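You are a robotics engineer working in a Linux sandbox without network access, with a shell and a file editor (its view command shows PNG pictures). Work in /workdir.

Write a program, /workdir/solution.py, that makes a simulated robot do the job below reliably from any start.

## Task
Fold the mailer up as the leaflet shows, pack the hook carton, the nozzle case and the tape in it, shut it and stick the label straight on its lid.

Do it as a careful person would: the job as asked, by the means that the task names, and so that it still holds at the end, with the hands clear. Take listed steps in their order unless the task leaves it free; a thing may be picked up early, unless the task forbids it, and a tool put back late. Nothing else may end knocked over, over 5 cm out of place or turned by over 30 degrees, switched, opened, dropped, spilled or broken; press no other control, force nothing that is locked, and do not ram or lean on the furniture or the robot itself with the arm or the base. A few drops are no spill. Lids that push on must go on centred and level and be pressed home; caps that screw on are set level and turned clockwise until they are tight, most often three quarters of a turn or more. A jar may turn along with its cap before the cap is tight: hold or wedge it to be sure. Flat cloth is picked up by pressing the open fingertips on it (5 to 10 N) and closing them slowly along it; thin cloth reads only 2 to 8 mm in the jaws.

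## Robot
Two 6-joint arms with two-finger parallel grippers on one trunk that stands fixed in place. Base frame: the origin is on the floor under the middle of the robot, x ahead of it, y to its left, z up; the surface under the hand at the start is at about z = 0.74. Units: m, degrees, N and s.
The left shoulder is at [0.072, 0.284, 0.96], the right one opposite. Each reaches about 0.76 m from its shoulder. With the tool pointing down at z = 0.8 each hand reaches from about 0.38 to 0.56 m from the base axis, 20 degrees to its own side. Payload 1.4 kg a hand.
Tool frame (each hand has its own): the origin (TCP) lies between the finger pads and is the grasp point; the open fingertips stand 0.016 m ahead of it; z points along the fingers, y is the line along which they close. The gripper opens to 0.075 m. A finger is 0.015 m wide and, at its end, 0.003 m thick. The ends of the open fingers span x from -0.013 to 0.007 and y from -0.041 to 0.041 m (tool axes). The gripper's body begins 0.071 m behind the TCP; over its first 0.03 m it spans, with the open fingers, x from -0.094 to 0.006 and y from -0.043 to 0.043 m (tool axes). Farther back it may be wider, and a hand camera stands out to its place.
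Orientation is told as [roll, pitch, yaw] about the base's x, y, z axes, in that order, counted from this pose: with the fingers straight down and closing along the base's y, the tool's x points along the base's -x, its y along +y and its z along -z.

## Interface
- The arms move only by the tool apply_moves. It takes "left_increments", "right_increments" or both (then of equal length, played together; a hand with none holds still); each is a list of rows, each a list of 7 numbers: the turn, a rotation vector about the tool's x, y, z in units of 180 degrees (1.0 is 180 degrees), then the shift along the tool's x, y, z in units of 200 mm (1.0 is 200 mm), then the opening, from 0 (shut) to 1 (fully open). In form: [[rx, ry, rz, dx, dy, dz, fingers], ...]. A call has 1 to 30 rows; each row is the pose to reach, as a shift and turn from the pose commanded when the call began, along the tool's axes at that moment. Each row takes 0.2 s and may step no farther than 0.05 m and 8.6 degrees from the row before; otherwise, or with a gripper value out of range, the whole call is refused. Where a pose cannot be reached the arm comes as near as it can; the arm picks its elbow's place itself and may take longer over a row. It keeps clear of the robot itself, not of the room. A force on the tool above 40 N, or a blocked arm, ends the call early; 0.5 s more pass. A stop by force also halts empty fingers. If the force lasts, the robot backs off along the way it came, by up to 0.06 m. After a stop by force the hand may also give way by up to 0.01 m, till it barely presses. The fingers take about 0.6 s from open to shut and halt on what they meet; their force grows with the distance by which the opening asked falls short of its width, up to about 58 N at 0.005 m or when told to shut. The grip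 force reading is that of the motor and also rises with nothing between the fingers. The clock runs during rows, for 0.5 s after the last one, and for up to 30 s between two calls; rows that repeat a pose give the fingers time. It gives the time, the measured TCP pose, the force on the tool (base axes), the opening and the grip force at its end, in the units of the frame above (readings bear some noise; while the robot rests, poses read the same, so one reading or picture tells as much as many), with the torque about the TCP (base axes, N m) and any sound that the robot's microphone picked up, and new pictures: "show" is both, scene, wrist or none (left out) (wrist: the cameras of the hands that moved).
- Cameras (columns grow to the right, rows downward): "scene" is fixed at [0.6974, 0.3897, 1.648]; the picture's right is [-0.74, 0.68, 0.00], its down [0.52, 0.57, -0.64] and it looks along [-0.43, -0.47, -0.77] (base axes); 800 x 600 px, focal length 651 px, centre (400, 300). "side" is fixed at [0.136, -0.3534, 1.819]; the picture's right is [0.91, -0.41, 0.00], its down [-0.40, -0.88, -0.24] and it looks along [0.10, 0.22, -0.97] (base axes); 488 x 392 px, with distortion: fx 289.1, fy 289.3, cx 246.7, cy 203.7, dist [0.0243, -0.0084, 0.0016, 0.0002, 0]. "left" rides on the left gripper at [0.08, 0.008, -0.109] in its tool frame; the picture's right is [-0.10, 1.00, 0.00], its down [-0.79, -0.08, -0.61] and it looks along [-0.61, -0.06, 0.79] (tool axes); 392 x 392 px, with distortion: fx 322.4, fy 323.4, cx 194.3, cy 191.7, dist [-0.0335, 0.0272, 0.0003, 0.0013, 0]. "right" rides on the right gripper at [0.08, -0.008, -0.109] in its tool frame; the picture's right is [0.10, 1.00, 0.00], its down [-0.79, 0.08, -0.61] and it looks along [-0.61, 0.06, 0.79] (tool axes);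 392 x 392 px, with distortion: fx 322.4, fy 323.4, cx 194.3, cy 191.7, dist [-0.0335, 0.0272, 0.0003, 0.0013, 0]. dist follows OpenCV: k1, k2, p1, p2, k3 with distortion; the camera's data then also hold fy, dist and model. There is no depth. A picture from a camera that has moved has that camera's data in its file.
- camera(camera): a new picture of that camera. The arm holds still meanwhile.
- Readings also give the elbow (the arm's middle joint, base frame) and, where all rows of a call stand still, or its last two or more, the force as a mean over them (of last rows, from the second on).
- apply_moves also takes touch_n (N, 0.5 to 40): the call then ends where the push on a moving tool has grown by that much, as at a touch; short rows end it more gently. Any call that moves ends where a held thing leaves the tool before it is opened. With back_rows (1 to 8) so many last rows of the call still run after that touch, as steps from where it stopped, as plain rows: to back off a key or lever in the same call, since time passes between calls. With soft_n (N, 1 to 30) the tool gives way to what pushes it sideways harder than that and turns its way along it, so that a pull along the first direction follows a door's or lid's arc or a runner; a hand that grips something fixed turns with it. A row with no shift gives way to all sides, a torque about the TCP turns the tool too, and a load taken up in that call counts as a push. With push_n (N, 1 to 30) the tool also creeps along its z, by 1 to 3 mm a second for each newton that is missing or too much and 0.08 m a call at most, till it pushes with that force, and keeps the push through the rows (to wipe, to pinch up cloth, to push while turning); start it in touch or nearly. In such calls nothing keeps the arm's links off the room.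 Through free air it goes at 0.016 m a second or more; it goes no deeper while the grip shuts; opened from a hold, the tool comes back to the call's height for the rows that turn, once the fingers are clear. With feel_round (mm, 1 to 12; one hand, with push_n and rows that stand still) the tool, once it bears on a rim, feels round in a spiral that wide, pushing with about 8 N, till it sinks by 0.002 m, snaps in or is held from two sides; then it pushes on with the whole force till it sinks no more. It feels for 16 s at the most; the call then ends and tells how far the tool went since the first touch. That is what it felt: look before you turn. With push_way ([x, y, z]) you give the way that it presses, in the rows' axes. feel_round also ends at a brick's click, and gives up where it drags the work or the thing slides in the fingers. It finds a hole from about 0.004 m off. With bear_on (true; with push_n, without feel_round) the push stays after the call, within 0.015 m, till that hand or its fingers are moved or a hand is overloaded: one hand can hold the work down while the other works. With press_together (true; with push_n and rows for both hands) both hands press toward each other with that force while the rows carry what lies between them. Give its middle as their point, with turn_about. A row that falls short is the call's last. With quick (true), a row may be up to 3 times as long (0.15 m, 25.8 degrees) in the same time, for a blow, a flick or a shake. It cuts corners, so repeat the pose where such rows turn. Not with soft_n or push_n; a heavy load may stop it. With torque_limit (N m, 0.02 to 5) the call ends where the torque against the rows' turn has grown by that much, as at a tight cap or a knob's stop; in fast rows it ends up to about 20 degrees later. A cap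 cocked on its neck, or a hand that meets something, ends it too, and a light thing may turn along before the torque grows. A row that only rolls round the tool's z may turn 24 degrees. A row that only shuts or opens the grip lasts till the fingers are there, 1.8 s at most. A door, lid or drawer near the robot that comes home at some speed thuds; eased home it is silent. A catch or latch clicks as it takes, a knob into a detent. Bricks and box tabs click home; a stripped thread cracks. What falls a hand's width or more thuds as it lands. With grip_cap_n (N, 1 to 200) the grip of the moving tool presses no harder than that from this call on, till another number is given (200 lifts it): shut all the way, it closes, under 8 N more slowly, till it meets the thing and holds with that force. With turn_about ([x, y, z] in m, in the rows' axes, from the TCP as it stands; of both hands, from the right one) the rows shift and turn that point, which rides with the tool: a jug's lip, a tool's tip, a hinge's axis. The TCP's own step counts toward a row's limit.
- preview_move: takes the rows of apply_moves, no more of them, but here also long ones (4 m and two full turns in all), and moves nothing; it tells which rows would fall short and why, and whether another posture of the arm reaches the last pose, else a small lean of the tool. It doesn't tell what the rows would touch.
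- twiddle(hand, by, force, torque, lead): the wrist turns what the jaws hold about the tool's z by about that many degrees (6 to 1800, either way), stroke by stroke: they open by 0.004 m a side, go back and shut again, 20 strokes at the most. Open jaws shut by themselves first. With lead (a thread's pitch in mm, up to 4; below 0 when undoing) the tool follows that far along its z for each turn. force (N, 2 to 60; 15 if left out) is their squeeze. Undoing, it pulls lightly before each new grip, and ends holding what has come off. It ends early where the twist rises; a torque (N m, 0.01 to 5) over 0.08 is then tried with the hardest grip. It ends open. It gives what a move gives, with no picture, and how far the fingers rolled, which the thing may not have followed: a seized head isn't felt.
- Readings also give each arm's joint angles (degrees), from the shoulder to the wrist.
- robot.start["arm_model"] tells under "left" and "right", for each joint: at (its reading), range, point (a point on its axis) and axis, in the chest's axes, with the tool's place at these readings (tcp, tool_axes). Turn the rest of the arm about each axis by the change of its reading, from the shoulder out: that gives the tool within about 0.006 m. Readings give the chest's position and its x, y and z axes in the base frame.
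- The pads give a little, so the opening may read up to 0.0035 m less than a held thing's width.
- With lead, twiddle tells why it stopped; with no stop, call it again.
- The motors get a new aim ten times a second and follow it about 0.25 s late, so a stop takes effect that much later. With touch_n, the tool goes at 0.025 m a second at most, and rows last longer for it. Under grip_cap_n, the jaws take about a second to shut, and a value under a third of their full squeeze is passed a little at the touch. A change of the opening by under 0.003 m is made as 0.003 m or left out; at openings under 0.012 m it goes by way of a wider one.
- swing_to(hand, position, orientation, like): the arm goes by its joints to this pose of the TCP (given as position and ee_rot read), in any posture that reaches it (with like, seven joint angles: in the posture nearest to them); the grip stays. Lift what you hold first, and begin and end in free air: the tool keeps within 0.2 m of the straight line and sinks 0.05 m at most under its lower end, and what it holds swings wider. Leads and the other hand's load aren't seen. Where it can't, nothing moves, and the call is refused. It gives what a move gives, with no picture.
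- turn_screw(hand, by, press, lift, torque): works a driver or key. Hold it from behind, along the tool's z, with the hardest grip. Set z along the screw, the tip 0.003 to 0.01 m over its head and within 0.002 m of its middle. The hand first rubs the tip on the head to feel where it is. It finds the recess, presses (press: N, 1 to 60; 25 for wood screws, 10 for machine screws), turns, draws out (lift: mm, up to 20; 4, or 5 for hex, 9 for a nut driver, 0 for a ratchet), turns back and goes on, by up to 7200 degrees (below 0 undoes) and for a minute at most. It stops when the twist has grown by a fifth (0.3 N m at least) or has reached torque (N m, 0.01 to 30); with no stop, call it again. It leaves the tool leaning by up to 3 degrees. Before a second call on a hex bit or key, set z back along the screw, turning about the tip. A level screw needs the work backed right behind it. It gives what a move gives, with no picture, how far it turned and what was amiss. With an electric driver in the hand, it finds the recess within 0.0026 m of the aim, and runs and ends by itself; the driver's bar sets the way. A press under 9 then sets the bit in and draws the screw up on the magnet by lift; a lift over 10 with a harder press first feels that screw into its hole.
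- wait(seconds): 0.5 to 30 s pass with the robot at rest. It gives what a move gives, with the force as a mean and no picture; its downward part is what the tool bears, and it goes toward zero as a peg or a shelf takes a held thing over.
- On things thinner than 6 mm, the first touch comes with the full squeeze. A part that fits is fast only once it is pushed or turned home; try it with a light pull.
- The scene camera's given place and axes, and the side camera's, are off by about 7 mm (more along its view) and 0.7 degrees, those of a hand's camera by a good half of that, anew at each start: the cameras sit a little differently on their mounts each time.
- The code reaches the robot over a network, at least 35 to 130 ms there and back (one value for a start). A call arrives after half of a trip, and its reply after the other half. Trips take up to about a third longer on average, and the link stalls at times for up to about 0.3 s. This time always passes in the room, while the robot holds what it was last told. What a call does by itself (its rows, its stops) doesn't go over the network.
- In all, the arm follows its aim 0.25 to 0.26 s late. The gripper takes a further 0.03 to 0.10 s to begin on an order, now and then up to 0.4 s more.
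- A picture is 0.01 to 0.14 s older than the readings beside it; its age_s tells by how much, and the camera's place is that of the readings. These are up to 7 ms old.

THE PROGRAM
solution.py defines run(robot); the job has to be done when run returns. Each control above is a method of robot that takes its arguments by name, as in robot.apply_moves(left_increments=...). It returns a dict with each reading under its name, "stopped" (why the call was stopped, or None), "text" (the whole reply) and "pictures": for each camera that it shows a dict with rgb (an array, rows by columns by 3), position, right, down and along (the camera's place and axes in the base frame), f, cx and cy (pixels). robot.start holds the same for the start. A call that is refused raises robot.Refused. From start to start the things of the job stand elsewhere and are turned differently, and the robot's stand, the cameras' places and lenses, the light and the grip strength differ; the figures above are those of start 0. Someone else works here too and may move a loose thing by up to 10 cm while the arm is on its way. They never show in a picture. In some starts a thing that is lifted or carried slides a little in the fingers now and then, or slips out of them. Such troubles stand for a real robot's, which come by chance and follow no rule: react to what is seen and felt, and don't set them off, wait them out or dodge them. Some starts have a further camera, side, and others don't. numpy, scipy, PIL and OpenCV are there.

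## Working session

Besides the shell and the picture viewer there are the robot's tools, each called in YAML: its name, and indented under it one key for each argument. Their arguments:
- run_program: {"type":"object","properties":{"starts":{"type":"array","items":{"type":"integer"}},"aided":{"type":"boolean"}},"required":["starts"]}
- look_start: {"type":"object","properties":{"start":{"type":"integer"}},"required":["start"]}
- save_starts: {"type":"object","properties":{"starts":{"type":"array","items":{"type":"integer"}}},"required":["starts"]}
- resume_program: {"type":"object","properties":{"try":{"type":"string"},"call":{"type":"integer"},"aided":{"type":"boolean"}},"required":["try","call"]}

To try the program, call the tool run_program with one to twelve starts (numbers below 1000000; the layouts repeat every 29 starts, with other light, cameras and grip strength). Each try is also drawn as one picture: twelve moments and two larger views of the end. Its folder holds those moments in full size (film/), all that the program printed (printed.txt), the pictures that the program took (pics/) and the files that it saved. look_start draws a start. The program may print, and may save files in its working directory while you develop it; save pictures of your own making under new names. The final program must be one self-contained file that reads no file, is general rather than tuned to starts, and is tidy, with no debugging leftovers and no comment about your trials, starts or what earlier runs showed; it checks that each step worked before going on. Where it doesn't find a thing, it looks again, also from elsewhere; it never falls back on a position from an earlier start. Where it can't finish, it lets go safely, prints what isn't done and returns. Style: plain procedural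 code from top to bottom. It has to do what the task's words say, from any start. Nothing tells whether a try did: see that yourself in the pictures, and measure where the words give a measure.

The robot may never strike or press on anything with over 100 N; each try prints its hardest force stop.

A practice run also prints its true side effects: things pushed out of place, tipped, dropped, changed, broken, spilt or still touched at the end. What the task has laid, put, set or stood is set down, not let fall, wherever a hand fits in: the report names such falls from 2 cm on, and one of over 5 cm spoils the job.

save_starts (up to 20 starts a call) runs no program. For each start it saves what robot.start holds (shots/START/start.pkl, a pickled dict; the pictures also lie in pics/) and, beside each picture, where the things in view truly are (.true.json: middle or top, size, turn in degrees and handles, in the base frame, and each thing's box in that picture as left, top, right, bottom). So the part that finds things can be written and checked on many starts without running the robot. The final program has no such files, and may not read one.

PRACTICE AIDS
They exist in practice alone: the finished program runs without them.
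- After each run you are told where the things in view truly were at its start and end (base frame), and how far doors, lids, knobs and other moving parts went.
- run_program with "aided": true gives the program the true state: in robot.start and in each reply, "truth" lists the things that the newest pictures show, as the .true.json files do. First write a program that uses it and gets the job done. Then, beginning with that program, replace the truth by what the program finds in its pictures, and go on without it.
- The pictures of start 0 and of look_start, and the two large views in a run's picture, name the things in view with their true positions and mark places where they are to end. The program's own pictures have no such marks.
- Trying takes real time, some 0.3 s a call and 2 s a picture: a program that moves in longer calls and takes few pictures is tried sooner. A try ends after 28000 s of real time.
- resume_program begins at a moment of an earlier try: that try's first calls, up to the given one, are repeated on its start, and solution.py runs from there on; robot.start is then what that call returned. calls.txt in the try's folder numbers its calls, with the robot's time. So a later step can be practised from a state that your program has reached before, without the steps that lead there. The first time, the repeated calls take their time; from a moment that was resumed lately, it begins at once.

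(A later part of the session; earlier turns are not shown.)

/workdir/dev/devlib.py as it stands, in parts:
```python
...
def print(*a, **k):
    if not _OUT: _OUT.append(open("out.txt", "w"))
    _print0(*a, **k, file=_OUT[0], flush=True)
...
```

run_program:
  starts: [225,226,229,238,239,240,241,242,243,244,245,246]
  aided: true

```text
start 225: the program ran to its end; ended at 959 s after 694 calls; force stops 0; side effects: none; picture: runs/174_start225/film.png
truly, at the start (base frame, m): mailer middle [0.434, 0.075, 0.741], turned -85.0 degrees; hook carton middle [0.64, -0.216, 0.752], turned -39.0 degrees; mailer inside top [0.438, 0.075, 0.743], turned -85.0 degrees; nozzle case middle [0.585, -0.275, 0.752], turned -49.0 degrees; tape middle [0.53, -0.333, 0.752], turned 137.0 degrees; label middle [0.414, 0.471, 0.815], turned -95.0 degrees; mailer left front ear middle [0.34, 0.181, 0.741], turned to -0.0 degrees (shut 90.0, open 0.0); mailer front wall middle [0.348, 0.068, 0.741], turned to 0.0 degrees (shut 90.0, open 0.0); mailer left outer wall middle [0.423, 0.2, 0.741], turned to -0.0 degrees (shut 90.0, open 0.0); mailer left wall top middle [0.421, 0.236, 0.741], turned to 0.0 degrees (shut 90.0, open 0.0); mailer right front ear middle [0.358, -0.046, 0.741], turned to -0.0 degrees (shut 90.0, open 0.0); mailer left inner wall middle [0.418, 0.271, 0.741], turned to 0.0 degrees (shut 90.0, open 0.0); mailer left back ear middle [0.509, 0.195, 0.741], turned to 0.0 degrees (shut 90.0, open 0.0); mailer back wall middle [0.52, 0.082, 0.741], turned to -0.0 degrees (shut 90.0, open 0.0); mailer right outer wall middle [0.444, -0.051, 0.741], turned to -0.0 degrees (shut 90.0, open 0.0); mailer right wall top middle [0.447, -0.087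, 0.741], turned to 0.0 degrees (shut 90.0, open 0.0)
truly, at the end (base frame, m): label middle [0.42, -0.04, 0.806], turned -106.0 degrees; mailer right wall top middle [0.397, -0.107, 0.807], turned to 82.8 degrees (shut 90.0, open 0.0); mailer right outer wall middle [0.396, -0.11, 0.774], turned to 89.6 degrees (shut 90.0, open 0.0); mailer right inner wall middle [0.399, -0.104, 0.775], turned to 96.5 degrees (shut 90.0, open 0.0); order tray middle [0.585, -0.275, 0.746], turned -43.0 degrees; mailer lid middle [0.424, -0.021, 0.804], turned to 91.4 degrees (shut 90.0, open 0.0); mailer front wall middle [0.372, -0.005, 0.774], turned to 89.3 degrees (shut 90.0, open 0.0)
truly, parts that move: mailer left front ear turns from 90 (shut) to 0 (open) degrees: -0 at the start, -0 to 142.1 on the way, 89.5 at the end; mailer front wall turns from 90 (shut) to 0 (open) degrees: 0 at the start, -0.4 to 111.7 on the way, 89.3 at the end; mailer left outer wall turns from 90 (shut) to 0 (open) degrees: -0 at the start, -0 to 90.7 on the way, 89.6 at the end; mailer left wall top turns from 90 (shut) to 0 (open) degrees: 0 at the start, 0 to 98.9 on the way, 82.2 at the end; mailer right front ear turns from 90 (shut) to 0 (open) degrees: -0 at the start, -0 to 137.8 on the way, 89.5 at the end; mailer left inner wall turns from 90 (shut) to 0 (open) degrees: 0 at the start, 0 to 110.6 on the way, 97.1 at the end; mailer left back ear turns from 90 (shut) to 0 (open) degrees: 0 at the start, 0 to 136.2 on the way, 89.5 at the end; mailer back wall turns from 90 (shut) to 0 (open) degrees: -0 at the start, -0 to 139 on the way, 91.1 at the end
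1 209; 2 326; 3 410; 4 485; 5 604; 6 648; 7 694;

start 226: the program ran to its end; ended at 1002 s after 698 calls; force stops 1, the hardest at 40 N; side effects: none; picture: runs/174_start226/film.png
truly, at the start (base frame, m): mailer middle [0.306, 0.07, 0.741], turned -89.0 degrees; hook carton middle [0.439, -0.322, 0.752], turned 88.0 degrees; mailer inside top [0.31, 0.07, 0.743], turned -89.0 degrees; nozzle case middle [0.518, -0.33, 0.752], turned 78.0 degrees; tape middle [0.598, -0.338, 0.752], turned -96.0 degrees; label middle [0.335, 0.407, 0.815], turned -71.0 degrees; mailer back wall middle [0.393, 0.071, 0.741], turned to -0.0 degrees (shut 90.0, open 0.0); mailer front wall middle [0.22, 0.068, 0.741], turned to 0.0 degrees (shut 90.0, open 0.0); mailer left outer wall middle [0.303, 0.196, 0.741], turned to -0.0 degrees (shut 90.0, open 0.0); mailer left back ear middle [0.389, 0.185, 0.741], turned to 0.0 degrees (shut 90.0, open 0.0); mailer left front ear middle [0.218, 0.182, 0.741], turned to -0.0 degrees (shut 90.0, open 0.0); mailer left wall top middle [0.303, 0.231, 0.741], turned to 0.0 degrees (shut 90.0, open 0.0); mailer right outer wall middle [0.309, -0.056, 0.741], turned to -0.0 degrees (shut 90.0, open 0.0); mailer right back ear middle [0.393, -0.042, 0.741], turned to 0.0 degrees (shut 90.0, open 0.0); mailer lid middle [0.477, 0.073, 0.741], turned to -0.0 degrees (shut 90.0, open 0.0); mailer right front ear middle [0.223, -0.046, 0.741], turned to -0.0 degrees (shut 90.0, open 0.0)
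truly, at the end (base frame, m): label middle [0.412, -0.029, 0.806], turned -113.0 degrees; label feeder middle [0.372, 0.42, 0.777], turned -71.0 degrees; order tray middle [0.518, -0.33, 0.746], turned 84.0 degrees
truly, parts that move: mailer back wall turns from 90 (shut) to 0 (open) degrees: -0 at the start, -0 to 139 on the way, 91.1 at the end; mailer front wall turns from 90 (shut) to 0 (open) degrees: 0 at the start, -0.3 to 113.3 on the way, 89.3 at the end; mailer left outer wall turns from 90 (shut) to 0 (open) degrees: -0 at the start, -0 to 90.4 on the way, 89.6 at the end; mailer left back ear turns from 90 (shut) to 0 (open) degrees: 0 at the start, 0 to 141 on the way, 89.5 at the end; mailer left front ear turns from 90 (shut) to 0 (open) degrees: -0 at the start, -0 to 137.6 on the way, 89.5 at the end; mailer left wall top turns from 90 (shut) to 0 (open) degrees: 0 at the start, -0.1 to 98.9 on the way, 80.7 at the end; mailer right outer wall turns from 90 (shut) to 0 (open) degrees: -0 at the start, -0.2 to 90.3 on the way, 89.7 at the end; mailer right back ear turns from 90 (shut) to 0 (open) degrees: 0 at the start, -14 to 133.7 on the way, 89.5 at the end
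1 170; 2 315; 3 398; 4 479; 5 600; 6 644; 7 698;

start 229: the program ran to its end; ended at 948 s after 729 calls; force stops 1, the hardest at 40 N; side effects: none; picture: runs/174_start229/film.png
truly, at the start (base frame, m): mailer middle [0.412, 0.009, 0.741], turned -106.0 degrees; hook carton middle [0.422, -0.289, 0.752], turned 48.0 degrees; mailer inside top [0.416, 0.008, 0.743], turned -106.0 degrees; nozzle case middle [0.477, -0.347, 0.752], turned 38.0 degrees; tape middle [0.533, -0.404, 0.752], turned -136.0 degrees; label middle [0.461, 0.378, 0.815], turned -75.0 degrees; mailer right inner wall middle [0.358, -0.18, 0.741], turned to 0.0 degrees (shut 90.0, open 0.0); mailer right wall top middle [0.368, -0.146, 0.741], turned to 0.0 degrees (shut 90.0, open 0.0); mailer right outer wall middle [0.378, -0.112, 0.741], turned to -0.0 degrees (shut 90.0, open 0.0); mailer right front ear middle [0.299, -0.077, 0.741], turned to -0.0 degrees (shut 90.0, open 0.0); mailer right back ear middle [0.463, -0.123, 0.741], turned to 0.0 degrees (shut 90.0, open 0.0); label feeder middle [0.497, 0.387, 0.777], turned -75.0 degrees; order tray middle [0.477, -0.347, 0.746], turned 44.0 degrees; mailer right lid wing middle [0.548, -0.139, 0.741], turned to 0.0 degrees (shut 90.0, open 0.0); mailer front wall middle [0.329, 0.033, 0.741], turned to 0.0 degrees (shut 90.0, open 0.0); mailer back wall middle [0.495, -0.014, 0.741], turned to -0.0 degrees (shut 90.0, open 0.0)
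truly, at the end (base frame, m): label middle [0.406, -0.053, 0.806], turned -106.0 degrees; order tray middle [0.477, -0.347, 0.746], turned 44.0 degrees; mailer right wall top middle [0.384, -0.121, 0.807], turned to 83.5 degrees (shut 90.0, open 0.0); mailer right outer wall middle [0.383, -0.125, 0.774], turned to 89.6 degrees (shut 90.0, open 0.0); mailer right inner wall middle [0.385, -0.118, 0.775], turned to 95.9 degrees (shut 90.0, open 0.0); label feeder middle [0.497, 0.387, 0.777], turned -76.0 degrees; mailer lid middle [0.41, -0.035, 0.804], turned to 91.5 degrees (shut 90.0, open 0.0); mailer front wall middle [0.358, -0.019, 0.774], turned to 89.3 degrees (shut 90.0, open 0.0); mailer back wall middle [0.461, -0.05, 0.774], turned to 91.1 degrees (shut 90.0, open 0.0)
truly, parts that move: mailer right inner wall turns from 90 (shut) to 0 (open) degrees: 0 at the start, -0.1 to 108.2 on the way, 95.9 at the end; mailer right wall top turns from 90 (shut) to 0 (open) degrees: 0 at the start, 0 to 99.1 on the way, 83.5 at the end; mailer right outer wall turns from 90 (shut) to 0 (open) degrees: -0 at the start, -0.2 to 90.7 on the way, 89.6 at the end; mailer right front ear turns from 90 (shut) to 0 (open) degrees: -0 at the start, -0 to 138.8 on the way, 89.5 at the end; mailer right back ear turns from 90 (shut) to 0 (open) degrees: 0 at the start, -12.9 to 134 on the way, 89.4 at the end; mailer right lid wing turns from 90 (shut) to 0 (open) degrees: 0 at the start, -32 to 158.5 on the way, 89.1 at the end; mailer front wall turns from 90 (shut) to 0 (open) degrees: 0 at the start, -0.2 to 113.9 on the way, 89.3 at the end; mailer back wall turns from 90 (shut) to 0 (open) degrees: -0 at the start, -0 to 138.6 on the way, 91.1 at the end
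1 234; 2 348; 3 445; 4 520; 5 638; 6 683; 7 729;

start 238: the program ran to its end; ended at 1004 s after 751 calls; force stops 0; side effects: none; picture: runs/174_start238/film.png
truly, at the start (base frame, m): mailer middle [0.318, 0.0, 0.741], turned -71.0 degrees; hook carton middle [0.46, -0.349, 0.752], turned -102.0 degrees; mailer inside top [0.321, 0.002, 0.743], turned -71.0 degrees; nozzle case middle [0.383, -0.327, 0.752], turned -112.0 degrees; tape middle [0.306, -0.305, 0.752], turned 74.0 degrees; label middle [0.386, 0.368, 0.815], turned -116.0 degrees; mailer right inner wall middle [0.383, -0.186, 0.741], turned to 0.0 degrees (shut 90.0, open 0.0); mailer left back ear middle [0.36, 0.136, 0.741], turned to 0.0 degrees (shut 90.0, open 0.0); mailer left outer wall middle [0.276, 0.119, 0.741], turned to -0.0 degrees (shut 90.0, open 0.0); mailer right wall top middle [0.371, -0.152, 0.741], turned to 0.0 degrees (shut 90.0, open 0.0); mailer left wall top middle [0.264, 0.153, 0.741], turned to 0.0 degrees (shut 90.0, open 0.0); mailer right outer wall middle [0.359, -0.118, 0.741], turned to -0.0 degrees (shut 90.0, open 0.0); mailer back wall middle [0.399, 0.029, 0.741], turned to -0.0 degrees (shut 90.0, open 0.0); mailer right front ear middle [0.275, -0.135, 0.741], turned to -0.0 degrees (shut 90.0, open 0.0); mailer left inner wall middle [0.252, 0.186, 0.741], turned to 0.0 degrees (shut 90.0, open 0.0); order tray middle [0.383, -0.327, 0.746], turned -106.0 degrees
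truly, at the end (base frame, m): label middle [0.423, -0.082, 0.806], turned -105.0 degrees; order tray middle [0.383, -0.327, 0.746], turned -106.0 degrees; mailer right wall top middle [0.402, -0.151, 0.807], turned to 81.9 degrees (shut 90.0, open 0.0); mailer right outer wall middle [0.401, -0.154, 0.774], turned to 89.6 degrees (shut 90.0, open 0.0); mailer right inner wall middle [0.403, -0.147, 0.776], turned to 97.4 degrees (shut 90.0, open 0.0); mailer right lid wing middle [0.405, -0.144, 0.78], turned to 89.1 degrees (shut 90.0, open 0.0); mailer lid middle [0.427, -0.064, 0.804], turned to 91.5 degrees (shut 90.0, open 0.0); mailer front wall middle [0.375, -0.049, 0.774], turned to 89.3 degrees (shut 90.0, open 0.0); mailer back wall middle [0.478, -0.079, 0.774], turned to 91.1 degrees (shut 90.0, open 0.0); label feeder middle [0.413, 0.358, 0.777], turned -116.0 degrees
truly, parts that move: mailer right inner wall turns from 90 (shut) to 0 (open) degrees: 0 at the start, -0.1 to 109.9 on the way, 97.4 at the end; mailer left back ear turns from 90 (shut) to 0 (open) degrees: 0 at the start, 0 to 138.8 on the way, 89.5 at the end; mailer left outer wall turns from 90 (shut) to 0 (open) degrees: -0 at the start, -0 to 93 on the way, 89.6 at the end; mailer right wall top turns from 90 (shut) to 0 (open) degrees: 0 at the start, -0.1 to 98.8 on the way, 81.9 at the end; mailer left wall top turns from 90 (shut) to 0 (open) degrees: 0 at the start, 0 to 98.4 on the way, 80.9 at the end; mailer right outer wall turns from 90 (shut) to 0 (open) degrees: -0 at the start, -0 to 90.4 on the way, 89.6 at the end; mailer back wall turns from 90 (shut) to 0 (open) degrees: -0 at the start, -0 to 138.6 on the way, 91.1 at the end; mailer right front ear turns from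 90 (shut) to 0 (open) degrees: -0 at the start, -0 to 138.7 on the way, 89.5 at the end
1 269; 2 385; 3 467; 4 542; 5 660; 6 705; 7 751;

start 239: the program ran to its end; ended at 1137 s after 877 calls; force stops 0; side effects: none; picture: runs/174_start239/film.png
truly, at the start (base frame, m): mailer middle [0.407, -0.069, 0.741], turned -59.0 degrees; hook carton middle [0.518, -0.391, 0.752], turned 102.0 degrees; mailer inside top [0.411, -0.067, 0.743], turned -59.0 degrees; nozzle case middle [0.597, -0.38, 0.752], turned 92.0 degrees; tape middle [0.676, -0.368, 0.752], turned -82.0 degrees; label middle [0.419, 0.359, 0.815], turned -86.0 degrees; label feeder middle [0.457, 0.362, 0.777], turned -86.0 degrees; mailer left inner wall middle [0.304, 0.099, 0.741], turned to 0.0 degrees (shut 90.0, open 0.0); mailer left wall top middle [0.323, 0.069, 0.741], turned to 0.0 degrees (shut 90.0, open 0.0); mailer left back ear middle [0.421, 0.073, 0.741], turned to 0.0 degrees (shut 90.0, open 0.0); mailer left lid wing middle [0.498, 0.111, 0.741], turned to 0.0 degrees (shut 90.0, open 0.0); mailer left outer wall middle [0.342, 0.039, 0.741], turned to -0.0 degrees (shut 90.0, open 0.0); mailer right front ear middle [0.394, -0.21, 0.741], turned to -0.0 degrees (shut 90.0, open 0.0)
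truly, at the end (base frame, m): label middle [0.411, -0.05, 0.806], turned -106.0 degrees; label feeder middle [0.46, 0.362, 0.777], turned -87.0 degrees; mailer right wall top middle [0.39, -0.118, 0.807], turned to 80.9 degrees (shut 90.0, open 0.0); mailer right outer wall middle [0.389, -0.121, 0.774], turned to 89.6 degrees (shut 90.0, open 0.0); mailer right inner wall middle [0.391, -0.114, 0.776], turned to 98.4 degrees (shut 90.0, open 0.0); order tray middle [0.597, -0.38, 0.746], turned 98.0 degrees; mailer lid middle [0.416, -0.032, 0.804], turned to 91.4 degrees (shut 90.0, open 0.0); mailer front wall middle [0.363, -0.016, 0.774], turned to 89.3 degrees (shut 90.0, open 0.0); mailer back wall middle [0.467, -0.046, 0.774], turned to 91.1 degrees (shut 90.0, open 0.0)
truly, parts that move: mailer left inner wall turns from 90 (shut) to 0 (open) degrees: 0 at the start, 0 to 107.7 on the way, 98 at the end; mailer left wall top turns from 90 (shut) to 0 (open) degrees: 0 at the start, 0 to 99 on the way, 81.3 at the end; mailer left back ear turns from 90 (shut) to 0 (open) degrees: 0 at the start, -1.2 to 137.8 on the way, 89.5 at the end; mailer left lid wing turns from 90 (shut) to 0 (open) degrees: 0 at the start, 0 to 163.9 on the way, 89.1 at the end; mailer left outer wall turns from 90 (shut) to 0 (open) degrees: -0 at the start, -0 to 92.9 on the way, 89.6 at the end; mailer right front ear turns from 90 (shut) to 0 (open) degrees: -0 at the start, -0 to 142 on the way, 89.5 at the end; mailer right inner wall turns from 90 (shut) to 0 (open) degrees: 0 at the start, -0.1 to 107.3 on the way, 98.4 at the end; mailer right wall top turns from 90 (shut) to 0 (open) degrees: 0 at the start, -0.1 to 98.9 on the way, 80.9 at the end
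1 387; 2 514; 3 595; 4 670; 5 788; 6 832; 7 877;

start 240: the program ran to its end; ended at 968 s after 734 calls; force stops 0; side effects: none; picture: runs/174_start240/film.png
truly, at the start (base frame, m): mailer middle [0.373, -0.129, 0.741], turned -108.0 degrees; hook carton middle [0.55, -0.492, 0.752], turned -124.0 degrees; mailer inside top [0.377, -0.13, 0.743], turned -108.0 degrees; nozzle case middle [0.487, -0.443, 0.752], turned -134.0 degrees; tape middle [0.424, -0.394, 0.752], turned 52.0 degrees; label middle [0.407, 0.303, 0.815], turned -76.0 degrees; mailer left front ear middle [0.326, 0.005, 0.741], turned to -0.0 degrees (shut 90.0, open 0.0); mailer front wall middle [0.291, -0.103, 0.741], turned to 0.0 degrees (shut 90.0, open 0.0); mailer left outer wall middle [0.411, -0.009, 0.741], turned to -0.0 degrees (shut 90.0, open 0.0); mailer left wall top middle [0.422, 0.025, 0.741], turned to 0.0 degrees (shut 90.0, open 0.0); mailer left inner wall middle [0.432, 0.059, 0.741], turned to 0.0 degrees (shut 90.0, open 0.0); mailer left back ear middle [0.488, -0.046, 0.741], turned to 0.0 degrees (shut 90.0, open 0.0); mailer right front ear middle [0.257, -0.212, 0.741], turned to -0.0 degrees (shut 90.0, open 0.0); mailer back wall middle [0.455, -0.155, 0.741], turned to -0.0 degrees (shut 90.0, open 0.0); mailer right outer wall middle [0.335, -0.249, 0.741], turned to -0.0 degrees (shut 90.0, open 0.0); mailer right inner wall middle [0.313, -0.317, 0.741], turned to 0.0 degrees (shut 90.0, open 0.0)
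truly, at the end (base frame, m): label middle [0.41, -0.097, 0.806], turned -105.0 degrees; label feeder middle [0.444, 0.312, 0.777], turned -76.0 degrees; order tray middle [0.487, -0.443, 0.746], turned -128.0 degrees
truly, parts that move: mailer left front ear turns from 90 (shut) to 0 (open) degrees: -0 at the start, -0 to 140.9 on the way, 89.5 at the end; mailer front wall turns from 90 (shut) to 0 (open) degrees: 0 at the start, -0.1 to 111.9 on the way, 89.3 at the end; mailer left outer wall turns from 90 (shut) to 0 (open) degrees: -0 at the start, -0 to 93.4 on the way, 89.6 at the end; mailer left wall top turns from 90 (shut) to 0 (open) degrees: 0 at the start, 0 to 99 on the way, 81.3 at the end; mailer left inner wall turns from 90 (shut) to 0 (open) degrees: 0 at the start, 0 to 111.2 on the way, 98 at the end; mailer left back ear turns from 90 (shut) to 0 (open) degrees: 0 at the start, 0 to 134.9 on the way, 89.5 at the end; mailer right front ear turns from 90 (shut) to 0 (open) degrees: -0 at the start, -0 to 140.2 on the way, 89.5 at the end; mailer back wall turns from 90 (shut) to 0 (open) degrees: -0 at the start, -0 to 138.8 on the way, 91.1 at the end
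1 236; 2 354; 3 439; 4 520; 5 640; 6 685; 7 734;

start 241: the program ran to its end; ended at 1001 s after 710 calls; force stops 0; side effects: none; picture: runs/174_start241/film.png
truly, at the start (base frame, m): mailer middle [0.456, -0.051, 0.741], turned -86.0 degrees; hook carton middle [0.54, -0.325, 0.752], turned 17.0 degrees; mailer inside top [0.46, -0.05, 0.743], turned -86.0 degrees; nozzle case middle [0.559, -0.403, 0.752], turned 7.0 degrees; tape middle [0.578, -0.481, 0.752], turned -167.0 degrees; label middle [0.523, 0.37, 0.815], turned -92.0 degrees; mailer left front ear middle [0.363, 0.056, 0.741], turned to -0.0 degrees (shut 90.0, open 0.0); mailer front wall middle [0.37, -0.057, 0.741], turned to 0.0 degrees (shut 90.0, open 0.0); mailer left outer wall middle [0.447, 0.075, 0.741], turned to -0.0 degrees (shut 90.0, open 0.0); mailer left wall top middle [0.444, 0.111, 0.741], turned to 0.0 degrees (shut 90.0, open 0.0); mailer left inner wall middle [0.441, 0.146, 0.741], turned to 0.0 degrees (shut 90.0, open 0.0); mailer right front ear middle [0.38, -0.171, 0.741], turned to -0.0 degrees (shut 90.0, open 0.0); mailer left back ear middle [0.532, 0.069, 0.741], turned to 0.0 degrees (shut 90.0, open 0.0); mailer right outer wall middle [0.466, -0.176, 0.741], turned to -0.0 degrees (shut 90.0, open 0.0); mailer back wall middle [0.543, -0.044, 0.741], turned to -0.0 degrees (shut 90.0, open 0.0); mailer right wall top middle [0.469, -0.212, 0.741], turned to 0.0 degrees (shut 90.0, open 0.0)
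truly, at the end (base frame, m): label middle [0.416, -0.043, 0.806], turned -104.0 degrees; mailer right wall top middle [0.399, -0.113, 0.807], turned to 81.8 degrees (shut 90.0, open 0.0); mailer right outer wall middle [0.398, -0.117, 0.774], turned to 89.6 degrees (shut 90.0, open 0.0); mailer right inner wall middle [0.4, -0.11, 0.776], turned to 97.5 degrees (shut 90.0, open 0.0); order tray middle [0.559, -0.403, 0.746], turned 13.0 degrees; mailer lid middle [0.422, -0.026, 0.804], turned to 91.4 degrees (shut 90.0, open 0.0); mailer front wall middle [0.369, -0.012, 0.774], turned to 89.3 degrees (shut 90.0, open 0.0)
truly, parts that move: mailer left front ear turns from 90 (shut) to 0 (open) degrees: -0 at the start, -0 to 138 on the way, 89.5 at the end; mailer front wall turns from 90 (shut) to 0 (open) degrees: 0 at the start, -0.3 to 112.5 on the way, 89.3 at the end; mailer left outer wall turns from 90 (shut) to 0 (open) degrees: -0 at the start, -0 to 93 on the way, 89.6 at the end; mailer left wall top turns from 90 (shut) to 0 (open) degrees: 0 at the start, 0 to 98.8 on the way, 80.5 at the end; mailer left inner wall turns from 90 (shut) to 0 (open) degrees: 0 at the start, 0 to 107 on the way, 98.8 at the end; mailer right front ear turns from 90 (shut) to 0 (open) degrees: -0 at the start, -0 to 142.4 on the way, 89.5 at the end; mailer left back ear turns from 90 (shut) to 0 (open) degrees: 0 at the start, 0 to 132.4 on the way, 89.5 at the end; mailer right outer wall turns from 90 (shut) to 0 (open) degrees: -0 at the start, -0 to 92 on the way, 89.6 at the end
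1 229; 2 342; 3 428; 4 503; 5 621; 6 666; 7 710;

start 242: the program ran to its end; ended at 942 s after 699 calls; force stops 1, the hardest at 40 N; side effects: none; picture: runs/174_start242/film.png
truly, at the start (base frame, m): mailer middle [0.43, -0.177, 0.741], turned -101.0 degrees; hook carton middle [0.544, -0.429, 0.752], turned 69.0 degrees; mailer inside top [0.434, -0.178, 0.743], turned -101.0 degrees; nozzle case middle [0.616, -0.463, 0.752], turned 59.0 degrees; tape middle [0.689, -0.497, 0.752], turned -115.0 degrees; label middle [0.461, 0.259, 0.815], turned -101.0 degrees; mailer left front ear middle [0.369, -0.049, 0.741], turned to -0.0 degrees (shut 90.0, open 0.0); mailer right front ear middle [0.324, -0.272, 0.741], turned to -0.0 degrees (shut 90.0, open 0.0); mailer front wall middle [0.345, -0.16, 0.741], turned to 0.0 degrees (shut 90.0, open 0.0); mailer left outer wall middle [0.455, -0.053, 0.741], turned to -0.0 degrees (shut 90.0, open 0.0); mailer left wall top middle [0.462, -0.018, 0.741], turned to 0.0 degrees (shut 90.0, open 0.0); mailer right wall top middle [0.398, -0.336, 0.741], turned to 0.0 degrees (shut 90.0, open 0.0); mailer right outer wall middle [0.405, -0.301, 0.741], turned to -0.0 degrees (shut 90.0, open 0.0); mailer right inner wall middle [0.391, -0.37, 0.741], turned to 0.0 degrees (shut 90.0, open 0.0); mailer left inner wall middle [0.469, 0.016, 0.741], turned to 0.0 degrees (shut 90.0, open 0.0); mailer right back ear middle [0.491, -0.305, 0.741], turned to 0.0 degrees (shut 90.0, open 0.0)
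truly, at the end (base frame, m): label middle [0.415, -0.1, 0.806], turned -106.0 degrees; mailer right wall top middle [0.396, -0.168, 0.807], turned to 80.9 degrees (shut 90.0, open 0.0); mailer right outer wall middle [0.396, -0.171, 0.774], turned to 89.6 degrees (shut 90.0, open 0.0); mailer right inner wall middle [0.397, -0.164, 0.776], turned to 98.4 degrees (shut 90.0, open 0.0); mailer right lid wing middle [0.4, -0.161, 0.78], turned to 89.1 degrees (shut 90.0, open 0.0); mailer lid middle [0.42, -0.081, 0.804], turned to 91.4 degrees (shut 90.0, open 0.0); mailer front wall middle [0.367, -0.067, 0.774], turned to 89.3 degrees (shut 90.0, open 0.0); mailer back wall middle [0.471, -0.095, 0.774], turned to 91.1 degrees (shut 90.0, open 0.0); order tray middle [0.616, -0.463, 0.746], turned 65.0 degrees; mailer left wall top middle [0.443, 0.006, 0.807], turned to 81.6 degrees (shut 90.0, open 0.0); mailer left lid wing middle [0.442, -0.002, 0.78], turned to 89.1 degrees (shut 90.0, open 0.0)
truly, parts that move: mailer left front ear turns from 90 (shut) to 0 (open) degrees: -0 at the start, -0 to 142 on the way, 89.5 at the end; mailer right front ear turns from 90 (shut) to 0 (open) degrees: -0 at the start, -0 to 142.2 on the way, 89.5 at the end; mailer front wall turns from 90 (shut) to 0 (open) degrees: 0 at the start, 0 to 113.6 on the way, 89.3 at the end; mailer left outer wall turns from 90 (shut) to 0 (open) degrees: -0 at the start, -0 to 92.7 on the way, 89.6 at the end; mailer left wall top turns from 90 (shut) to 0 (open) degrees: 0 at the start, 0 to 99 on the way, 81.6 at the end; mailer right wall top turns from 90 (shut) to 0 (open) degrees: 0 at the start, -0.1 to 99.1 on the way, 80.9 at the end; mailer right outer wall turns from 90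 (shut) to 0 (open) degrees: -0 at the start, -0 to 91.9 on the way, 89.6 at the end; mailer right inner wall turns from 90 (shut) to 0 (open) degrees: 0 at the start, -0.1 to 109.6 on the way, 98.4 at the end
1 228; 2 339; 3 421; 4 496; 5 615; 6 658; 7 699;

start 243: the program ran to its end; ended at 899 s after 668 calls; force stops 0; side effects: none; picture: runs/174_start243/film.png
truly, at the start (base frame, m): mailer middle [0.293, 0.022, 0.741], turned -94.0 degrees; hook carton middle [0.491, -0.251, 0.752], turned -42.0 degrees; mailer inside top [0.297, 0.022, 0.743], turned -94.0 degrees; nozzle case middle [0.433, -0.307, 0.752], turned -52.0 degrees; tape middle [0.376, -0.363, 0.752], turned 134.0 degrees; label middle [0.305, 0.425, 0.815], turned -92.0 degrees; mailer front wall middle [0.207, 0.029, 0.741], turned to 0.0 degrees (shut 90.0, open 0.0); mailer right inner wall middle [0.278, -0.174, 0.741], turned to 0.0 degrees (shut 90.0, open 0.0); mailer right wall top middle [0.281, -0.139, 0.741], turned to 0.0 degrees (shut 90.0, open 0.0); mailer right back ear middle [0.369, -0.098, 0.741], turned to 0.0 degrees (shut 90.0, open 0.0); mailer back wall middle [0.38, 0.016, 0.741], turned to -0.0 degrees (shut 90.0, open 0.0); mailer right outer wall middle [0.283, -0.103, 0.741], turned to -0.0 degrees (shut 90.0, open 0.0); mailer left front ear middle [0.217, 0.142, 0.741], turned to -0.0 degrees (shut 90.0, open 0.0); mailer right front ear middle [0.2, -0.085, 0.741], turned to -0.0 degrees (shut 90.0, open 0.0); mailer left outer wall middle [0.303, 0.148, 0.741], turned to -0.0 degrees (shut 90.0, open 0.0); order tray middle [0.433, -0.307, 0.746], turned -46.0 degrees
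truly, at the end (base frame, m): label middle [0.41, -0.024, 0.806], turned -105.0 degrees; order tray middle [0.433, -0.307, 0.746], turned -46.0 degrees; mailer right wall top middle [0.391, -0.094, 0.807], turned to 82.2 degrees (shut 90.0, open 0.0); label feeder middle [0.343, 0.425, 0.777], turned -92.0 degrees; mailer right outer wall middle [0.391, -0.097, 0.774], turned to 89.6 degrees (shut 90.0, open 0.0); mailer right inner wall middle [0.392, -0.09, 0.775], turned to 97.1 degrees (shut 90.0, open 0.0); mailer lid middle [0.415, -0.007, 0.804], turned to 91.5 degrees (shut 90.0, open 0.0); mailer front wall middle [0.362, 0.007, 0.774], turned to 89.3 degrees (shut 90.0, open 0.0); mailer back wall middle [0.466, -0.021, 0.774], turned to 91.1 degrees (shut 90.0, open 0.0)
truly, parts that move: mailer front wall turns from 90 (shut) to 0 (open) degrees: 0 at the start, -0.4 to 113.5 on the way, 89.3 at the end; mailer right inner wall turns from 90 (shut) to 0 (open) degrees: 0 at the start, 0 to 109.2 on the way, 97.1 at the end; mailer right wall top turns from 90 (shut) to 0 (open) degrees: 0 at the start, 0 to 98.7 on the way, 82.2 at the end; mailer right back ear turns from 90 (shut) to 0 (open) degrees: 0 at the start, -12.6 to 139.8 on the way, 89.5 at the end; mailer back wall turns from 90 (shut) to 0 (open) degrees: -0 at the start, -0 to 140 on the way, 91.1 at the end; mailer right outer wall turns from 90 (shut) to 0 (open) degrees: -0 at the start, -0 to 91.3 on the way, 89.6 at the end; mailer left front ear turns from 90 (shut) to 0 (open) degrees: -0 at the start, -0.1 to 142.1 on the way, 89.5 at the end; mailer right front ear turns from 90 (shut) to 0 (open) degrees: -0 at the start, -0 to 138.1 on the way, 89.5 at the end
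1 183; 2 298; 3 386; 4 461; 5 579; 6 622; 7 668;

start 244: the program ran to its end; ended at 946 s after 722 calls; force stops 0; side effects: none; picture: runs/174_start244/film.png
truly, at the start (base frame, m): mailer middle [0.263, -0.085, 0.741], turned -113.0 degrees; hook carton middle [0.274, -0.362, 0.752], turned -14.0 degrees; mailer inside top [0.267, -0.086, 0.743], turned -113.0 degrees; nozzle case middle [0.249, -0.438, 0.752], turned -24.0 degrees; tape middle [0.223, -0.513, 0.752], turned 162.0 degrees; label middle [0.334, 0.3, 0.815], turned -65.0 degrees; label feeder middle [0.368, 0.316, 0.777], turned -65.0 degrees; order tray middle [0.249, -0.438, 0.746], turned -18.0 degrees; mailer right lid wing middle [0.378, -0.25, 0.741], turned to 0.0 degrees (shut 90.0, open 0.0); mailer right back ear middle [0.296, -0.223, 0.741], turned to 0.0 degrees (shut 90.0, open 0.0); mailer right inner wall middle [0.185, -0.265, 0.741], turned to 0.0 degrees (shut 90.0, open 0.0); mailer right wall top middle [0.199, -0.233, 0.741], turned to 0.0 degrees (shut 90.0, open 0.0); mailer left inner wall middle [0.342, 0.096, 0.741], turned to 0.0 degrees (shut 90.0, open 0.0); mailer right outer wall middle [0.213, -0.2, 0.741], turned to -0.0 degrees (shut 90.0, open 0.0); mailer left wall top middle [0.328, 0.064, 0.741], turned to 0.0 degrees (shut 90.0, open 0.0); mailer lid middle [0.42, -0.153, 0.741], turned to -0.0 degrees (shut 90.0, open 0.0)
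truly, at the end (base frame, m): label middle [0.418, -0.085, 0.806], turned -105.0 degrees; order tray middle [0.249, -0.437, 0.746], turned -19.0 degrees; label feeder middle [0.368, 0.316, 0.777], turned -65.0 degrees; mailer right wall top middle [0.4, -0.155, 0.807], turned to 81.5 degrees (shut 90.0, open 0.0); mailer right outer wall middle [0.399, -0.158, 0.774], turned to 89.6 degrees (shut 90.0, open 0.0); mailer right inner wall middle [0.401, -0.151, 0.776], turned to 97.8 degrees (shut 90.0, open 0.0); mailer right lid wing middle [0.403, -0.148, 0.78], turned to 89.1 degrees (shut 90.0, open 0.0); mailer lid middle [0.423, -0.068, 0.804], turned to 91.5 degrees (shut 90.0, open 0.0); mailer front wall middle [0.37, -0.054, 0.774], turned to 89.3 degrees (shut 90.0, open 0.0); mailer tuck flap middle [0.373, -0.054, 0.773], turned to 88.1 degrees (shut 90.0, open 0.0); mailer back wall middle [0.475, -0.081, 0.774], turned to 91.1 degrees (shut 90.0, open 0.0)
truly, parts that move: mailer right lid wing turns from 90 (shut) to 0 (open) degrees: 0 at the start, -30.4 to 156.7 on the way, 89.1 at the end; mailer right back ear turns from 90 (shut) to 0 (open) degrees: 0 at the start, -10.5 to 137.9 on the way, 89.5 at the end; mailer right inner wall turns from 90 (shut) to 0 (open) degrees: 0 at the start, -0.1 to 102.3 on the way, 97.8 at the end; mailer right wall top turns from 90 (shut) to 0 (open) degrees: 0 at the start, -0.1 to 99.1 on the way, 81.5 at the end; mailer left inner wall turns from 90 (shut) to 0 (open) degrees: 0 at the start, 0 to 107.8 on the way, 98.2 at the end; mailer right outer wall turns from 90 (shut) to 0 (open) degrees: -0 at the start, -0 to 91.2 on the way, 89.6 at the end; mailer left wall top turns from 90 (shut) to 0 (open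) degrees: 0 at the start, 0 to 99.2 on the way, 81.1 at the end; mailer lid turns from 90 (shut) to 0 (open) degrees: -0 at the start, -44 to 91.5 on the way, 91.5 at the end
1 230; 2 345; 3 427; 4 515; 5 633; 6 677; 7 722;

start 245: the program ran to its end; ended at 1059 s after 745 calls; force stops 0; side effects: none; picture: runs/174_start245/film.png
truly, at the start (base frame, m): mailer middle [0.357, -0.136, 0.741], turned -105.0 degrees; hook carton middle [0.55, -0.423, 0.752], turned -78.0 degrees; mailer inside top [0.361, -0.137, 0.743], turned -105.0 degrees; nozzle case middle [0.47, -0.435, 0.752], turned -88.0 degrees; tape middle [0.391, -0.446, 0.752], turned 98.0 degrees; label middle [0.415, 0.241, 0.815], turned -89.0 degrees; mailer left front ear middle [0.304, -0.004, 0.741], turned to -0.0 degrees (shut 90.0, open 0.0); mailer front wall middle [0.274, -0.114, 0.741], turned to 0.0 degrees (shut 90.0, open 0.0); mailer left outer wall middle [0.39, -0.014, 0.741], turned to -0.0 degrees (shut 90.0, open 0.0); mailer right inner wall middle [0.307, -0.327, 0.741], turned to 0.0 degrees (shut 90.0, open 0.0); mailer left wall top middle [0.399, 0.02, 0.741], turned to 0.0 degrees (shut 90.0, open 0.0); mailer right wall top middle [0.316, -0.293, 0.741], turned to 0.0 degrees (shut 90.0, open 0.0); mailer right outer wall middle [0.325, -0.258, 0.741], turned to -0.0 degrees (shut 90.0, open 0.0); mailer left inner wall middle [0.408, 0.054, 0.741], turned to 0.0 degrees (shut 90.0, open 0.0); mailer right back ear middle [0.41, -0.268, 0.741], turned to 0.0 degrees (shut 90.0, open 0.0); mailer right front ear middle [0.246, -0.224, 0.741], turned to -0.0 degrees (shut 90.0, open 0.0)
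truly, at the end (base frame, m): label middle [0.427, -0.095, 0.806], turned -105.0 degrees; order tray middle [0.47, -0.435, 0.746], turned -82.0 degrees; mailer right wall top middle [0.408, -0.163, 0.807], turned to 82.7 degrees (shut 90.0, open 0.0); mailer right outer wall middle [0.407, -0.166, 0.774], turned to 89.6 degrees (shut 90.0, open 0.0); mailer right inner wall middle [0.409, -0.159, 0.775], turned to 96.6 degrees (shut 90.0, open 0.0); mailer right lid wing middle [0.411, -0.155, 0.78], turned to 89.1 degrees (shut 90.0, open 0.0); mailer lid middle [0.431, -0.076, 0.804], turned to 91.5 degrees (shut 90.0, open 0.0); mailer front wall middle [0.378, -0.062, 0.774], turned to 89.3 degrees (shut 90.0, open 0.0); mailer back wall middle [0.482, -0.089, 0.774], turned to 91.1 degrees (shut 90.0, open 0.0); label feeder middle [0.453, 0.242, 0.777], turned -89.0 degrees; mailer left wall top middle [0.454, 0.012, 0.807], turned to 80.7 degrees (shut 90.0, open 0.0)
truly, parts that move: mailer left front ear turns from 90 (shut) to 0 (open) degrees: -0 at the start, -0 to 139 on the way, 89.5 at the end; mailer front wall turns from 90 (shut) to 0 (open) degrees: 0 at the start, 0 to 114.6 on the way, 89.3 at the end; mailer left outer wall turns from 90 (shut) to 0 (open) degrees: -0 at the start, -0 to 92.9 on the way, 89.6 at the end; mailer right inner wall turns from 90 (shut) to 0 (open) degrees: 0 at the start, 0 to 109.8 on the way, 96.6 at the end; mailer left wall top turns from 90 (shut) to 0 (open) degrees: 0 at the start, 0 to 99 on the way, 80.7 at the end; mailer right wall top turns from 90 (shut) to 0 (open) degrees: 0 at the start, 0 to 99 on the way, 82.7 at the end; mailer right outer wall turns from 90 (shut) to 0 (open) degrees: -0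 at the start, -0 to 90.4 on the way, 89.6 at the end; mailer left inner wall turns from 90 (shut) to 0 (open) degrees: 0 at the start, 0 to 108.8 on the way, 98.5 at the end
1 268; 2 382; 3 466; 4 541; 5 661; 6 704; 7 745;

start 246: the program ran to its end; ended at 947 s after 684 calls; force stops 0; side effects: none; picture: runs/174_start246/film.png
truly, at the start (base frame, m): mailer middle [0.421, 0.048, 0.741], turned -89.0 degrees; hook carton middle [0.571, -0.367, 0.752], turned -148.0 degrees; mailer inside top [0.425, 0.048, 0.743], turned -89.0 degrees; nozzle case middle [0.534, -0.296, 0.752], turned -158.0 degrees; tape middle [0.496, -0.226, 0.752], turned 28.0 degrees; label middle [0.444, 0.428, 0.815], turned -87.0 degrees; mailer left front ear middle [0.335, 0.161, 0.741], turned to -0.0 degrees (shut 90.0, open 0.0); mailer front wall middle [0.335, 0.047, 0.741], turned to 0.0 degrees (shut 90.0, open 0.0); mailer left outer wall middle [0.42, 0.174, 0.741], turned to -0.0 degrees (shut 90.0, open 0.0); mailer left wall top middle [0.419, 0.21, 0.741], turned to 0.0 degrees (shut 90.0, open 0.0); mailer left inner wall middle [0.419, 0.245, 0.741], turned to 0.0 degrees (shut 90.0, open 0.0); mailer right front ear middle [0.338, -0.067, 0.741], turned to -0.0 degrees (shut 90.0, open 0.0); mailer left back ear middle [0.505, 0.163, 0.741], turned to 0.0 degrees (shut 90.0, open 0.0); mailer back wall middle [0.508, 0.049, 0.741], turned to -0.0 degrees (shut 90.0, open 0.0); mailer right outer wall middle [0.423, -0.078, 0.741], turned to -0.0 degrees (shut 90.0, open 0.0); mailer right wall top middle [0.423, -0.114, 0.741], turned to 0.0 degrees (shut 90.0, open 0.0)
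truly, at the end (base frame, m): label middle [0.415, -0.037, 0.806], turned -106.0 degrees; mailer right wall top middle [0.394, -0.107, 0.807], turned to 81.2 degrees (shut 90.0, open 0.0); order tray middle [0.534, -0.296, 0.746], turned -152.0 degrees; mailer right outer wall middle [0.393, -0.11, 0.774], turned to 89.6 degrees (shut 90.0, open 0.0); mailer right inner wall middle [0.395, -0.103, 0.776], turned to 98.1 degrees (shut 90.0, open 0.0); label feeder middle [0.482, 0.431, 0.777], turned -87.0 degrees; mailer lid middle [0.42, -0.02, 0.804], turned to 91.4 degrees (shut 90.0, open 0.0); mailer front wall middle [0.367, -0.005, 0.774], turned to 89.3 degrees (shut 90.0, open 0.0); mailer back wall middle [0.471, -0.035, 0.774], turned to 91.1 degrees (shut 90.0, open 0.0)
truly, parts that move: mailer left front ear turns from 90 (shut) to 0 (open) degrees: -0 at the start, -0.7 to 141.4 on the way, 89.5 at the end; mailer front wall turns from 90 (shut) to 0 (open) degrees: 0 at the start, -0.1 to 116.6 on the way, 89.3 at the end; mailer left outer wall turns from 90 (shut) to 0 (open) degrees: -0 at the start, -0 to 91.2 on the way, 89.6 at the end; mailer left wall top turns from 90 (shut) to 0 (open) degrees: 0 at the start, 0 to 98.9 on the way, 80.8 at the end; mailer left inner wall turns from 90 (shut) to 0 (open) degrees: 0 at the start, 0 to 109.6 on the way, 98.5 at the end; mailer right front ear turns from 90 (shut) to 0 (open) degrees: -0 at the start, -0 to 139.5 on the way, 89.5 at the end; mailer left back ear turns from 90 (shut) to 0 (open) degrees: 0 at the start, -1.2 to 133.7 on the way, 89.5 at the end; mailer back wall turns from 90 (shut) to 0 (open) degrees: -0 at the start, -0 to 138.5 on the way, 91.1 at the end
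1 210; 2 322; 3 404; 4 479; 5 597; 6 641; 7 684;
```

```bash
cd /workdir && mkdir -p src_174 && cp src/* src_174/; for d in runs/174_start*; do echo "== $d"; grep -h "^STOP" $d/out.txt | grep -v "left the tool" | cut -c1-230; grep -h "^ROOM" $d/out.txt | wc -l; grep -h "TRUE label" $d/out.txt | tail -1; grep -c "^label error" $d/out.txt;  grep -h "items" $d/out.txt | tail -1; done; echo; awk '/CK 1/{exit} {print}' runs/174_start239/out.txt | grep -E "^[a-z_]+:[0-9]+ " | cut -c1-170
```

```text
== runs/174_start225
0
    TRUE label [  3.4 -19.    0. ] yaw 1 tilt 3 z [64. 68.] lid 91.4
3
  items  hook 12 49 11 y1 t0 nozz 5 1 11 y1 t0 tape 13 -51 11 y-49 t0
== runs/174_start226
STOP stopped in row 8 (right hand): the arm was blocked (forearm on something outside); the commanded pose is now t c3 first:2362 find_mailer:1193 park:263 travel:246
STOP stopped in row 8 (right hand): the arm was blocked; the commanded pose is now the measured one c37 first:2362 find_mailer:1201 survey:520 park:263 travel:246
STOP stopped in row 8 (right hand): the arm was blocked (forearm on something outside); the commanded pose is now t c240 prepare_sides:1556 park:263 travel:246
STOP stopped in row 2 (left hand): the force on the tool passed its limit at 40 N (the readings are from after the  c356 lock_sides:1571 roll_side:1509 trace:567
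STOP stopped in row 8 (right hand): the arm was blocked; the commanded pose is now the measured one c398 lock_sides:1583 park:263 travel:246
STOP stopped in row 8 (right hand): the arm was blocked (forearm on something outside); the commanded pose is now t c425 pack:1804 park:263 travel:246
STOP stopped in row 8 (right hand): the arm was blocked (forearm on something outside); the commanded pose is now t c452 pack:1804 park:263 travel:246
STOP stopped in row 8 (right hand): the arm was blocked; the commanded pose is now the measured one c479 pack:1804 park:263 travel:246
STOP stopped in row 8 (right hand): the arm was blocked (forearm on something outside); the commanded pose is now t c646 label:2174 park:263 travel:246
STOP stopped in row 8 (right hand): the arm was blocked (forearm on something outside); the commanded pose is now t c698 label:2182 park:263 travel:246
0
    TRUE label [  2.5 -22.1   0. ] yaw 1 tilt 3 z [64. 68.] lid 91.4
7
  items  hook 14 47 11 y0 t0 nozz 11 3 11 y-1 t0 tape 5 -53 11 y86 t0
== runs/174_start229
STOP stopped in row 2 (left hand): the force on the tool passed its limit at 40 N (the readings are from after the  c404 lock_sides:1571 roll_side:1509 trace:567
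0
    TRUE label [  3.2 -18.5   0. ] yaw 1 tilt 3 z [64. 68.] lid 91.5
3
  items  hook 14 48 11 y-2 t0 nozz 11 1 11 y-2 t0 tape 10 -52 11 y58 t0
== runs/174_start238
0
    TRUE label [  2.  -18.3   0. ] yaw 1 tilt 3 z [64. 68.] lid 91.5
3
  items  hook 11 48 11 y-3 t0 nozz 9 -1 11 y-2 t0 tape 6 -54 11 y14 t0
== runs/174_start239
1
    TRUE label [  2.3 -19.2   0. ] yaw 0 tilt 3 z [64. 68.] lid 91.4
3
  items  hook 10 46 11 y-1 t0 nozz 9 -4 11 y-2 t0 tape 8 -53 11 y-76 t0
== runs/174_start240
0
    TRUE label [  0.9 -18.    0. ] yaw 1 tilt 3 z [64. 68.] lid 91.5
4
  items  hook 5 48 11 y2 t0 nozz 2 0 11 y1 t0 tape 4 -54 11 y64 t0
== runs/174_start241
0
    TRUE label [ -0.2 -18.1   0. ] yaw 0 tilt 3 z [64. 68.] lid 91.4
3
  items  hook 9 48 11 y1 t0 nozz -2 1 11 y0 t0 tape -5 -50 11 y30 t0
== runs/174_start242
STOP stopped in row 3 (left hand): the force on the tool passed its limit at 40 N (the readings are from after the  c380 lock_sides:1571 roll_side:1509 trace:567
STOP stopped in row 7 (right hand): the arm was blocked (hand on something outside); the commanded pose is now the  c461 pack:1803 pack_thing:1779 put_in:1709 trace:567
STOP out of reach c577 crease_lid:1943 fold_wings:1926 lean_on:605 go:236
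0
    TRUE label [  1.5 -20.3   0. ] yaw -1 tilt 3 z [64. 68.] lid 91.4
2
  items  hook 5 45 11 y-1 t0 nozz -5 -1 11 y-2 t0 tape -7 -49 11 y69 t0
== runs/174_start243
STOP out of reach c380 lock_sides:1581 let_go:1328 go:236
0
    TRUE label [  0.7 -17.4   0. ] yaw 0 tilt 3 z [64. 68.] lid 91.5
3
  items  hook 6 48 11 y2 t0 nozz 4 3 11 y0 t0 tape 3 -53 11 y-34 t0
== runs/174_start244
0
    TRUE label [  0.9 -18.4   0. ] yaw 0 tilt 3 z [64. 68.] lid 91.5
3
  items  hook 9 49 11 y3 t0 nozz 3 2 11 y-3 t0 tape -2 -51 11 y-5 t0
== runs/174_start245
2
    TRUE label [  2.2 -19.5   0. ] yaw -1 tilt 3 z [64. 68.] lid 91.5
2
  items  hook 5 47 11 y2 t0 nozz 2 1 11 y3 t0 tape 1 -52 11 y-56 t0
== runs/174_start246
0
    TRUE label [  1.8 -17.3   0. ] yaw 0 tilt 3 z [64. 68.] lid 91.4
2
  items  hook 8 49 11 y-3 t0 nozz -2 3 11 y-4 t0 tape 2 -53 11 y21 t0

take_ear:5 c260 t304 (373 -68 11) moved 3 1 1 err [ 0.1 -1.1 -0.1] tilt 0.5 sh 0.94 
take_ear:7 c272 t315 (372 -67 11) moved -0 1 -0 err [-0.4 -0.  -0.1] tilt 0.3 sh 0.93 
raise_back_wall:7 c313 t365 (354 -64 -16) moved 4 2 -1 err [-0.3 -0.8  0.1] tilt 0.3 sh 0.97 back=23/23 RBE=28/26
raise_back_wall:21 c328 t394 (423 -56 12) moved -5 11 2 err [0.3 0.3 0. ] tilt 0.5 sh 0.97 back=76/76 RBE=5/3 RW=-16/-16
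take_ear:5 c334 t399 (423 -56 12) moved -0 -0 -0 err [-0.1  0.1 -0.4] tilt 0.4 sh 0.98 
take_ear:7 c344 t407 (423 -55 12) moved 0 1 0 err [-0.1  0.7 -0.1] tilt 0.4 sh 0.95 
raise_front_wall:7 c380 t456 (383 -58 5) moved -7 7 5 err [-0.2 -0.2  0.1] tilt 1.2 sh 0.96 front=93/91 back=72 RFE=8/10
```

```bash
cd /workdir && python3 - <<'EOF'
def load(r):
    out=[]
    for l in open('runs/%s/calls.txt'%r):
        p=l.split()
        if p and p[0].isdigit(): out.append((int(p[0]),float(p[1]),p[3]))
    return out
def groups(c):
    g=[];cur=[];t0=0
    for n,t,k in c:
        if k=='camera':
            if cur: g.append((n,t,len(cur),sum(cur))); cur=[]
        else: cur.append(t-t0)
        t0=t
    return g
for r in ('172_start226','174_start226'):
    print(r,' '.join('%d:%d(%.0f)'%(n,k,s) for n,t,k,s in groups(load(r))))
EOF
```

```text
172_start226 4:3(6) 8:2(7) 10:1(2) 12:1(3) 14:1(2) 16:1(3) 22:5(11) 24:1(2) 26:1(2) 28:1(2) 30:1(2) 32:1(2) 34:1(3) 38:3(6) 42:2(9) 51:5(10) 89:34(50) 104:11(31) 110:2(6) 119:5(7) 159:36(56) 179:16(23) 191:8(21) 203:8(19) 218:11(21) 230:8(16) 242:8(13) 254:8(21) 266:8(19) 280:10(20) 295:11(21) 301:2(3) 311:6(10) 320:5(7) 330:6(9) 351:17(32) 385:30(50) 391:2(6) 395:2(7) 403:7(15) 412:7(13) 418:2(6) 422:2(6) 430:7(15) 439:7(13) 445:2(6) 449:2(5) 457:7(13) 466:7(13) 474:4(12) 489:11(18) 502:9(25) 512:6(8) 524:8(20) 534:6(16) 552:14(18) 564:8(19) 574:6(17) 589:11(19) 594:1(4) 618:20(35) 624:2(5) 628:2(6) 638:9(23) 640:1(1) 642:1(1) 644:1(1) 646:1(1) 661:14(41)
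174_start226 4:3(6) 8:2(7) 10:1(2) 12:1(3) 14:1(2) 16:1(3) 22:5(11) 24:1(2) 26:1(2) 28:1(2) 30:1(2) 32:1(2) 34:1(3) 38:3(6) 42:2(9) 51:5(10) 88:33(49) 103:11(30) 109:2(6) 118:5(7) 160:38(58) 180:16(23) 192:8(21) 204:8(19) 220:12(22) 235:11(21) 247:8(16) 259:8(12) 271:8(21) 283:8(19) 298:11(21) 312:10(21) 318:2(3) 328:6(11) 336:4(6) 346:6(9) 367:17(32) 393:22(40) 399:2(6) 403:2(7) 411:7(15) 420:7(13) 426:2(7) 430:2(6) 438:7(15) 447:7(14) 453:2(7) 457:2(5) 465:7(13) 474:7(13) 482:4(11) 497:11(19) 505:4(13) 511:5(13) 521:6(8) 533:8(20) 543:6(13) 546:2(6) 564:14(18) 576:8(20) 584:4(11) 587:2(6) 602:11(19) 607:1(4) 614:3(8) 616:1(2) 618:1(1) 620:1(2) 622:1(1) 624:1(1) 626:1(1) 628:1(2) 631:2(3) 637:5(7) 641:3(6) 647:2(5) 651:2(7) 656:4(7) 659:2(8) 665:4(12) 667:1(2) 669:1(1) 671:1(1) 673:1(1) 675:1(1) 680:4(7) 683:2(4) 692:8(30)
```

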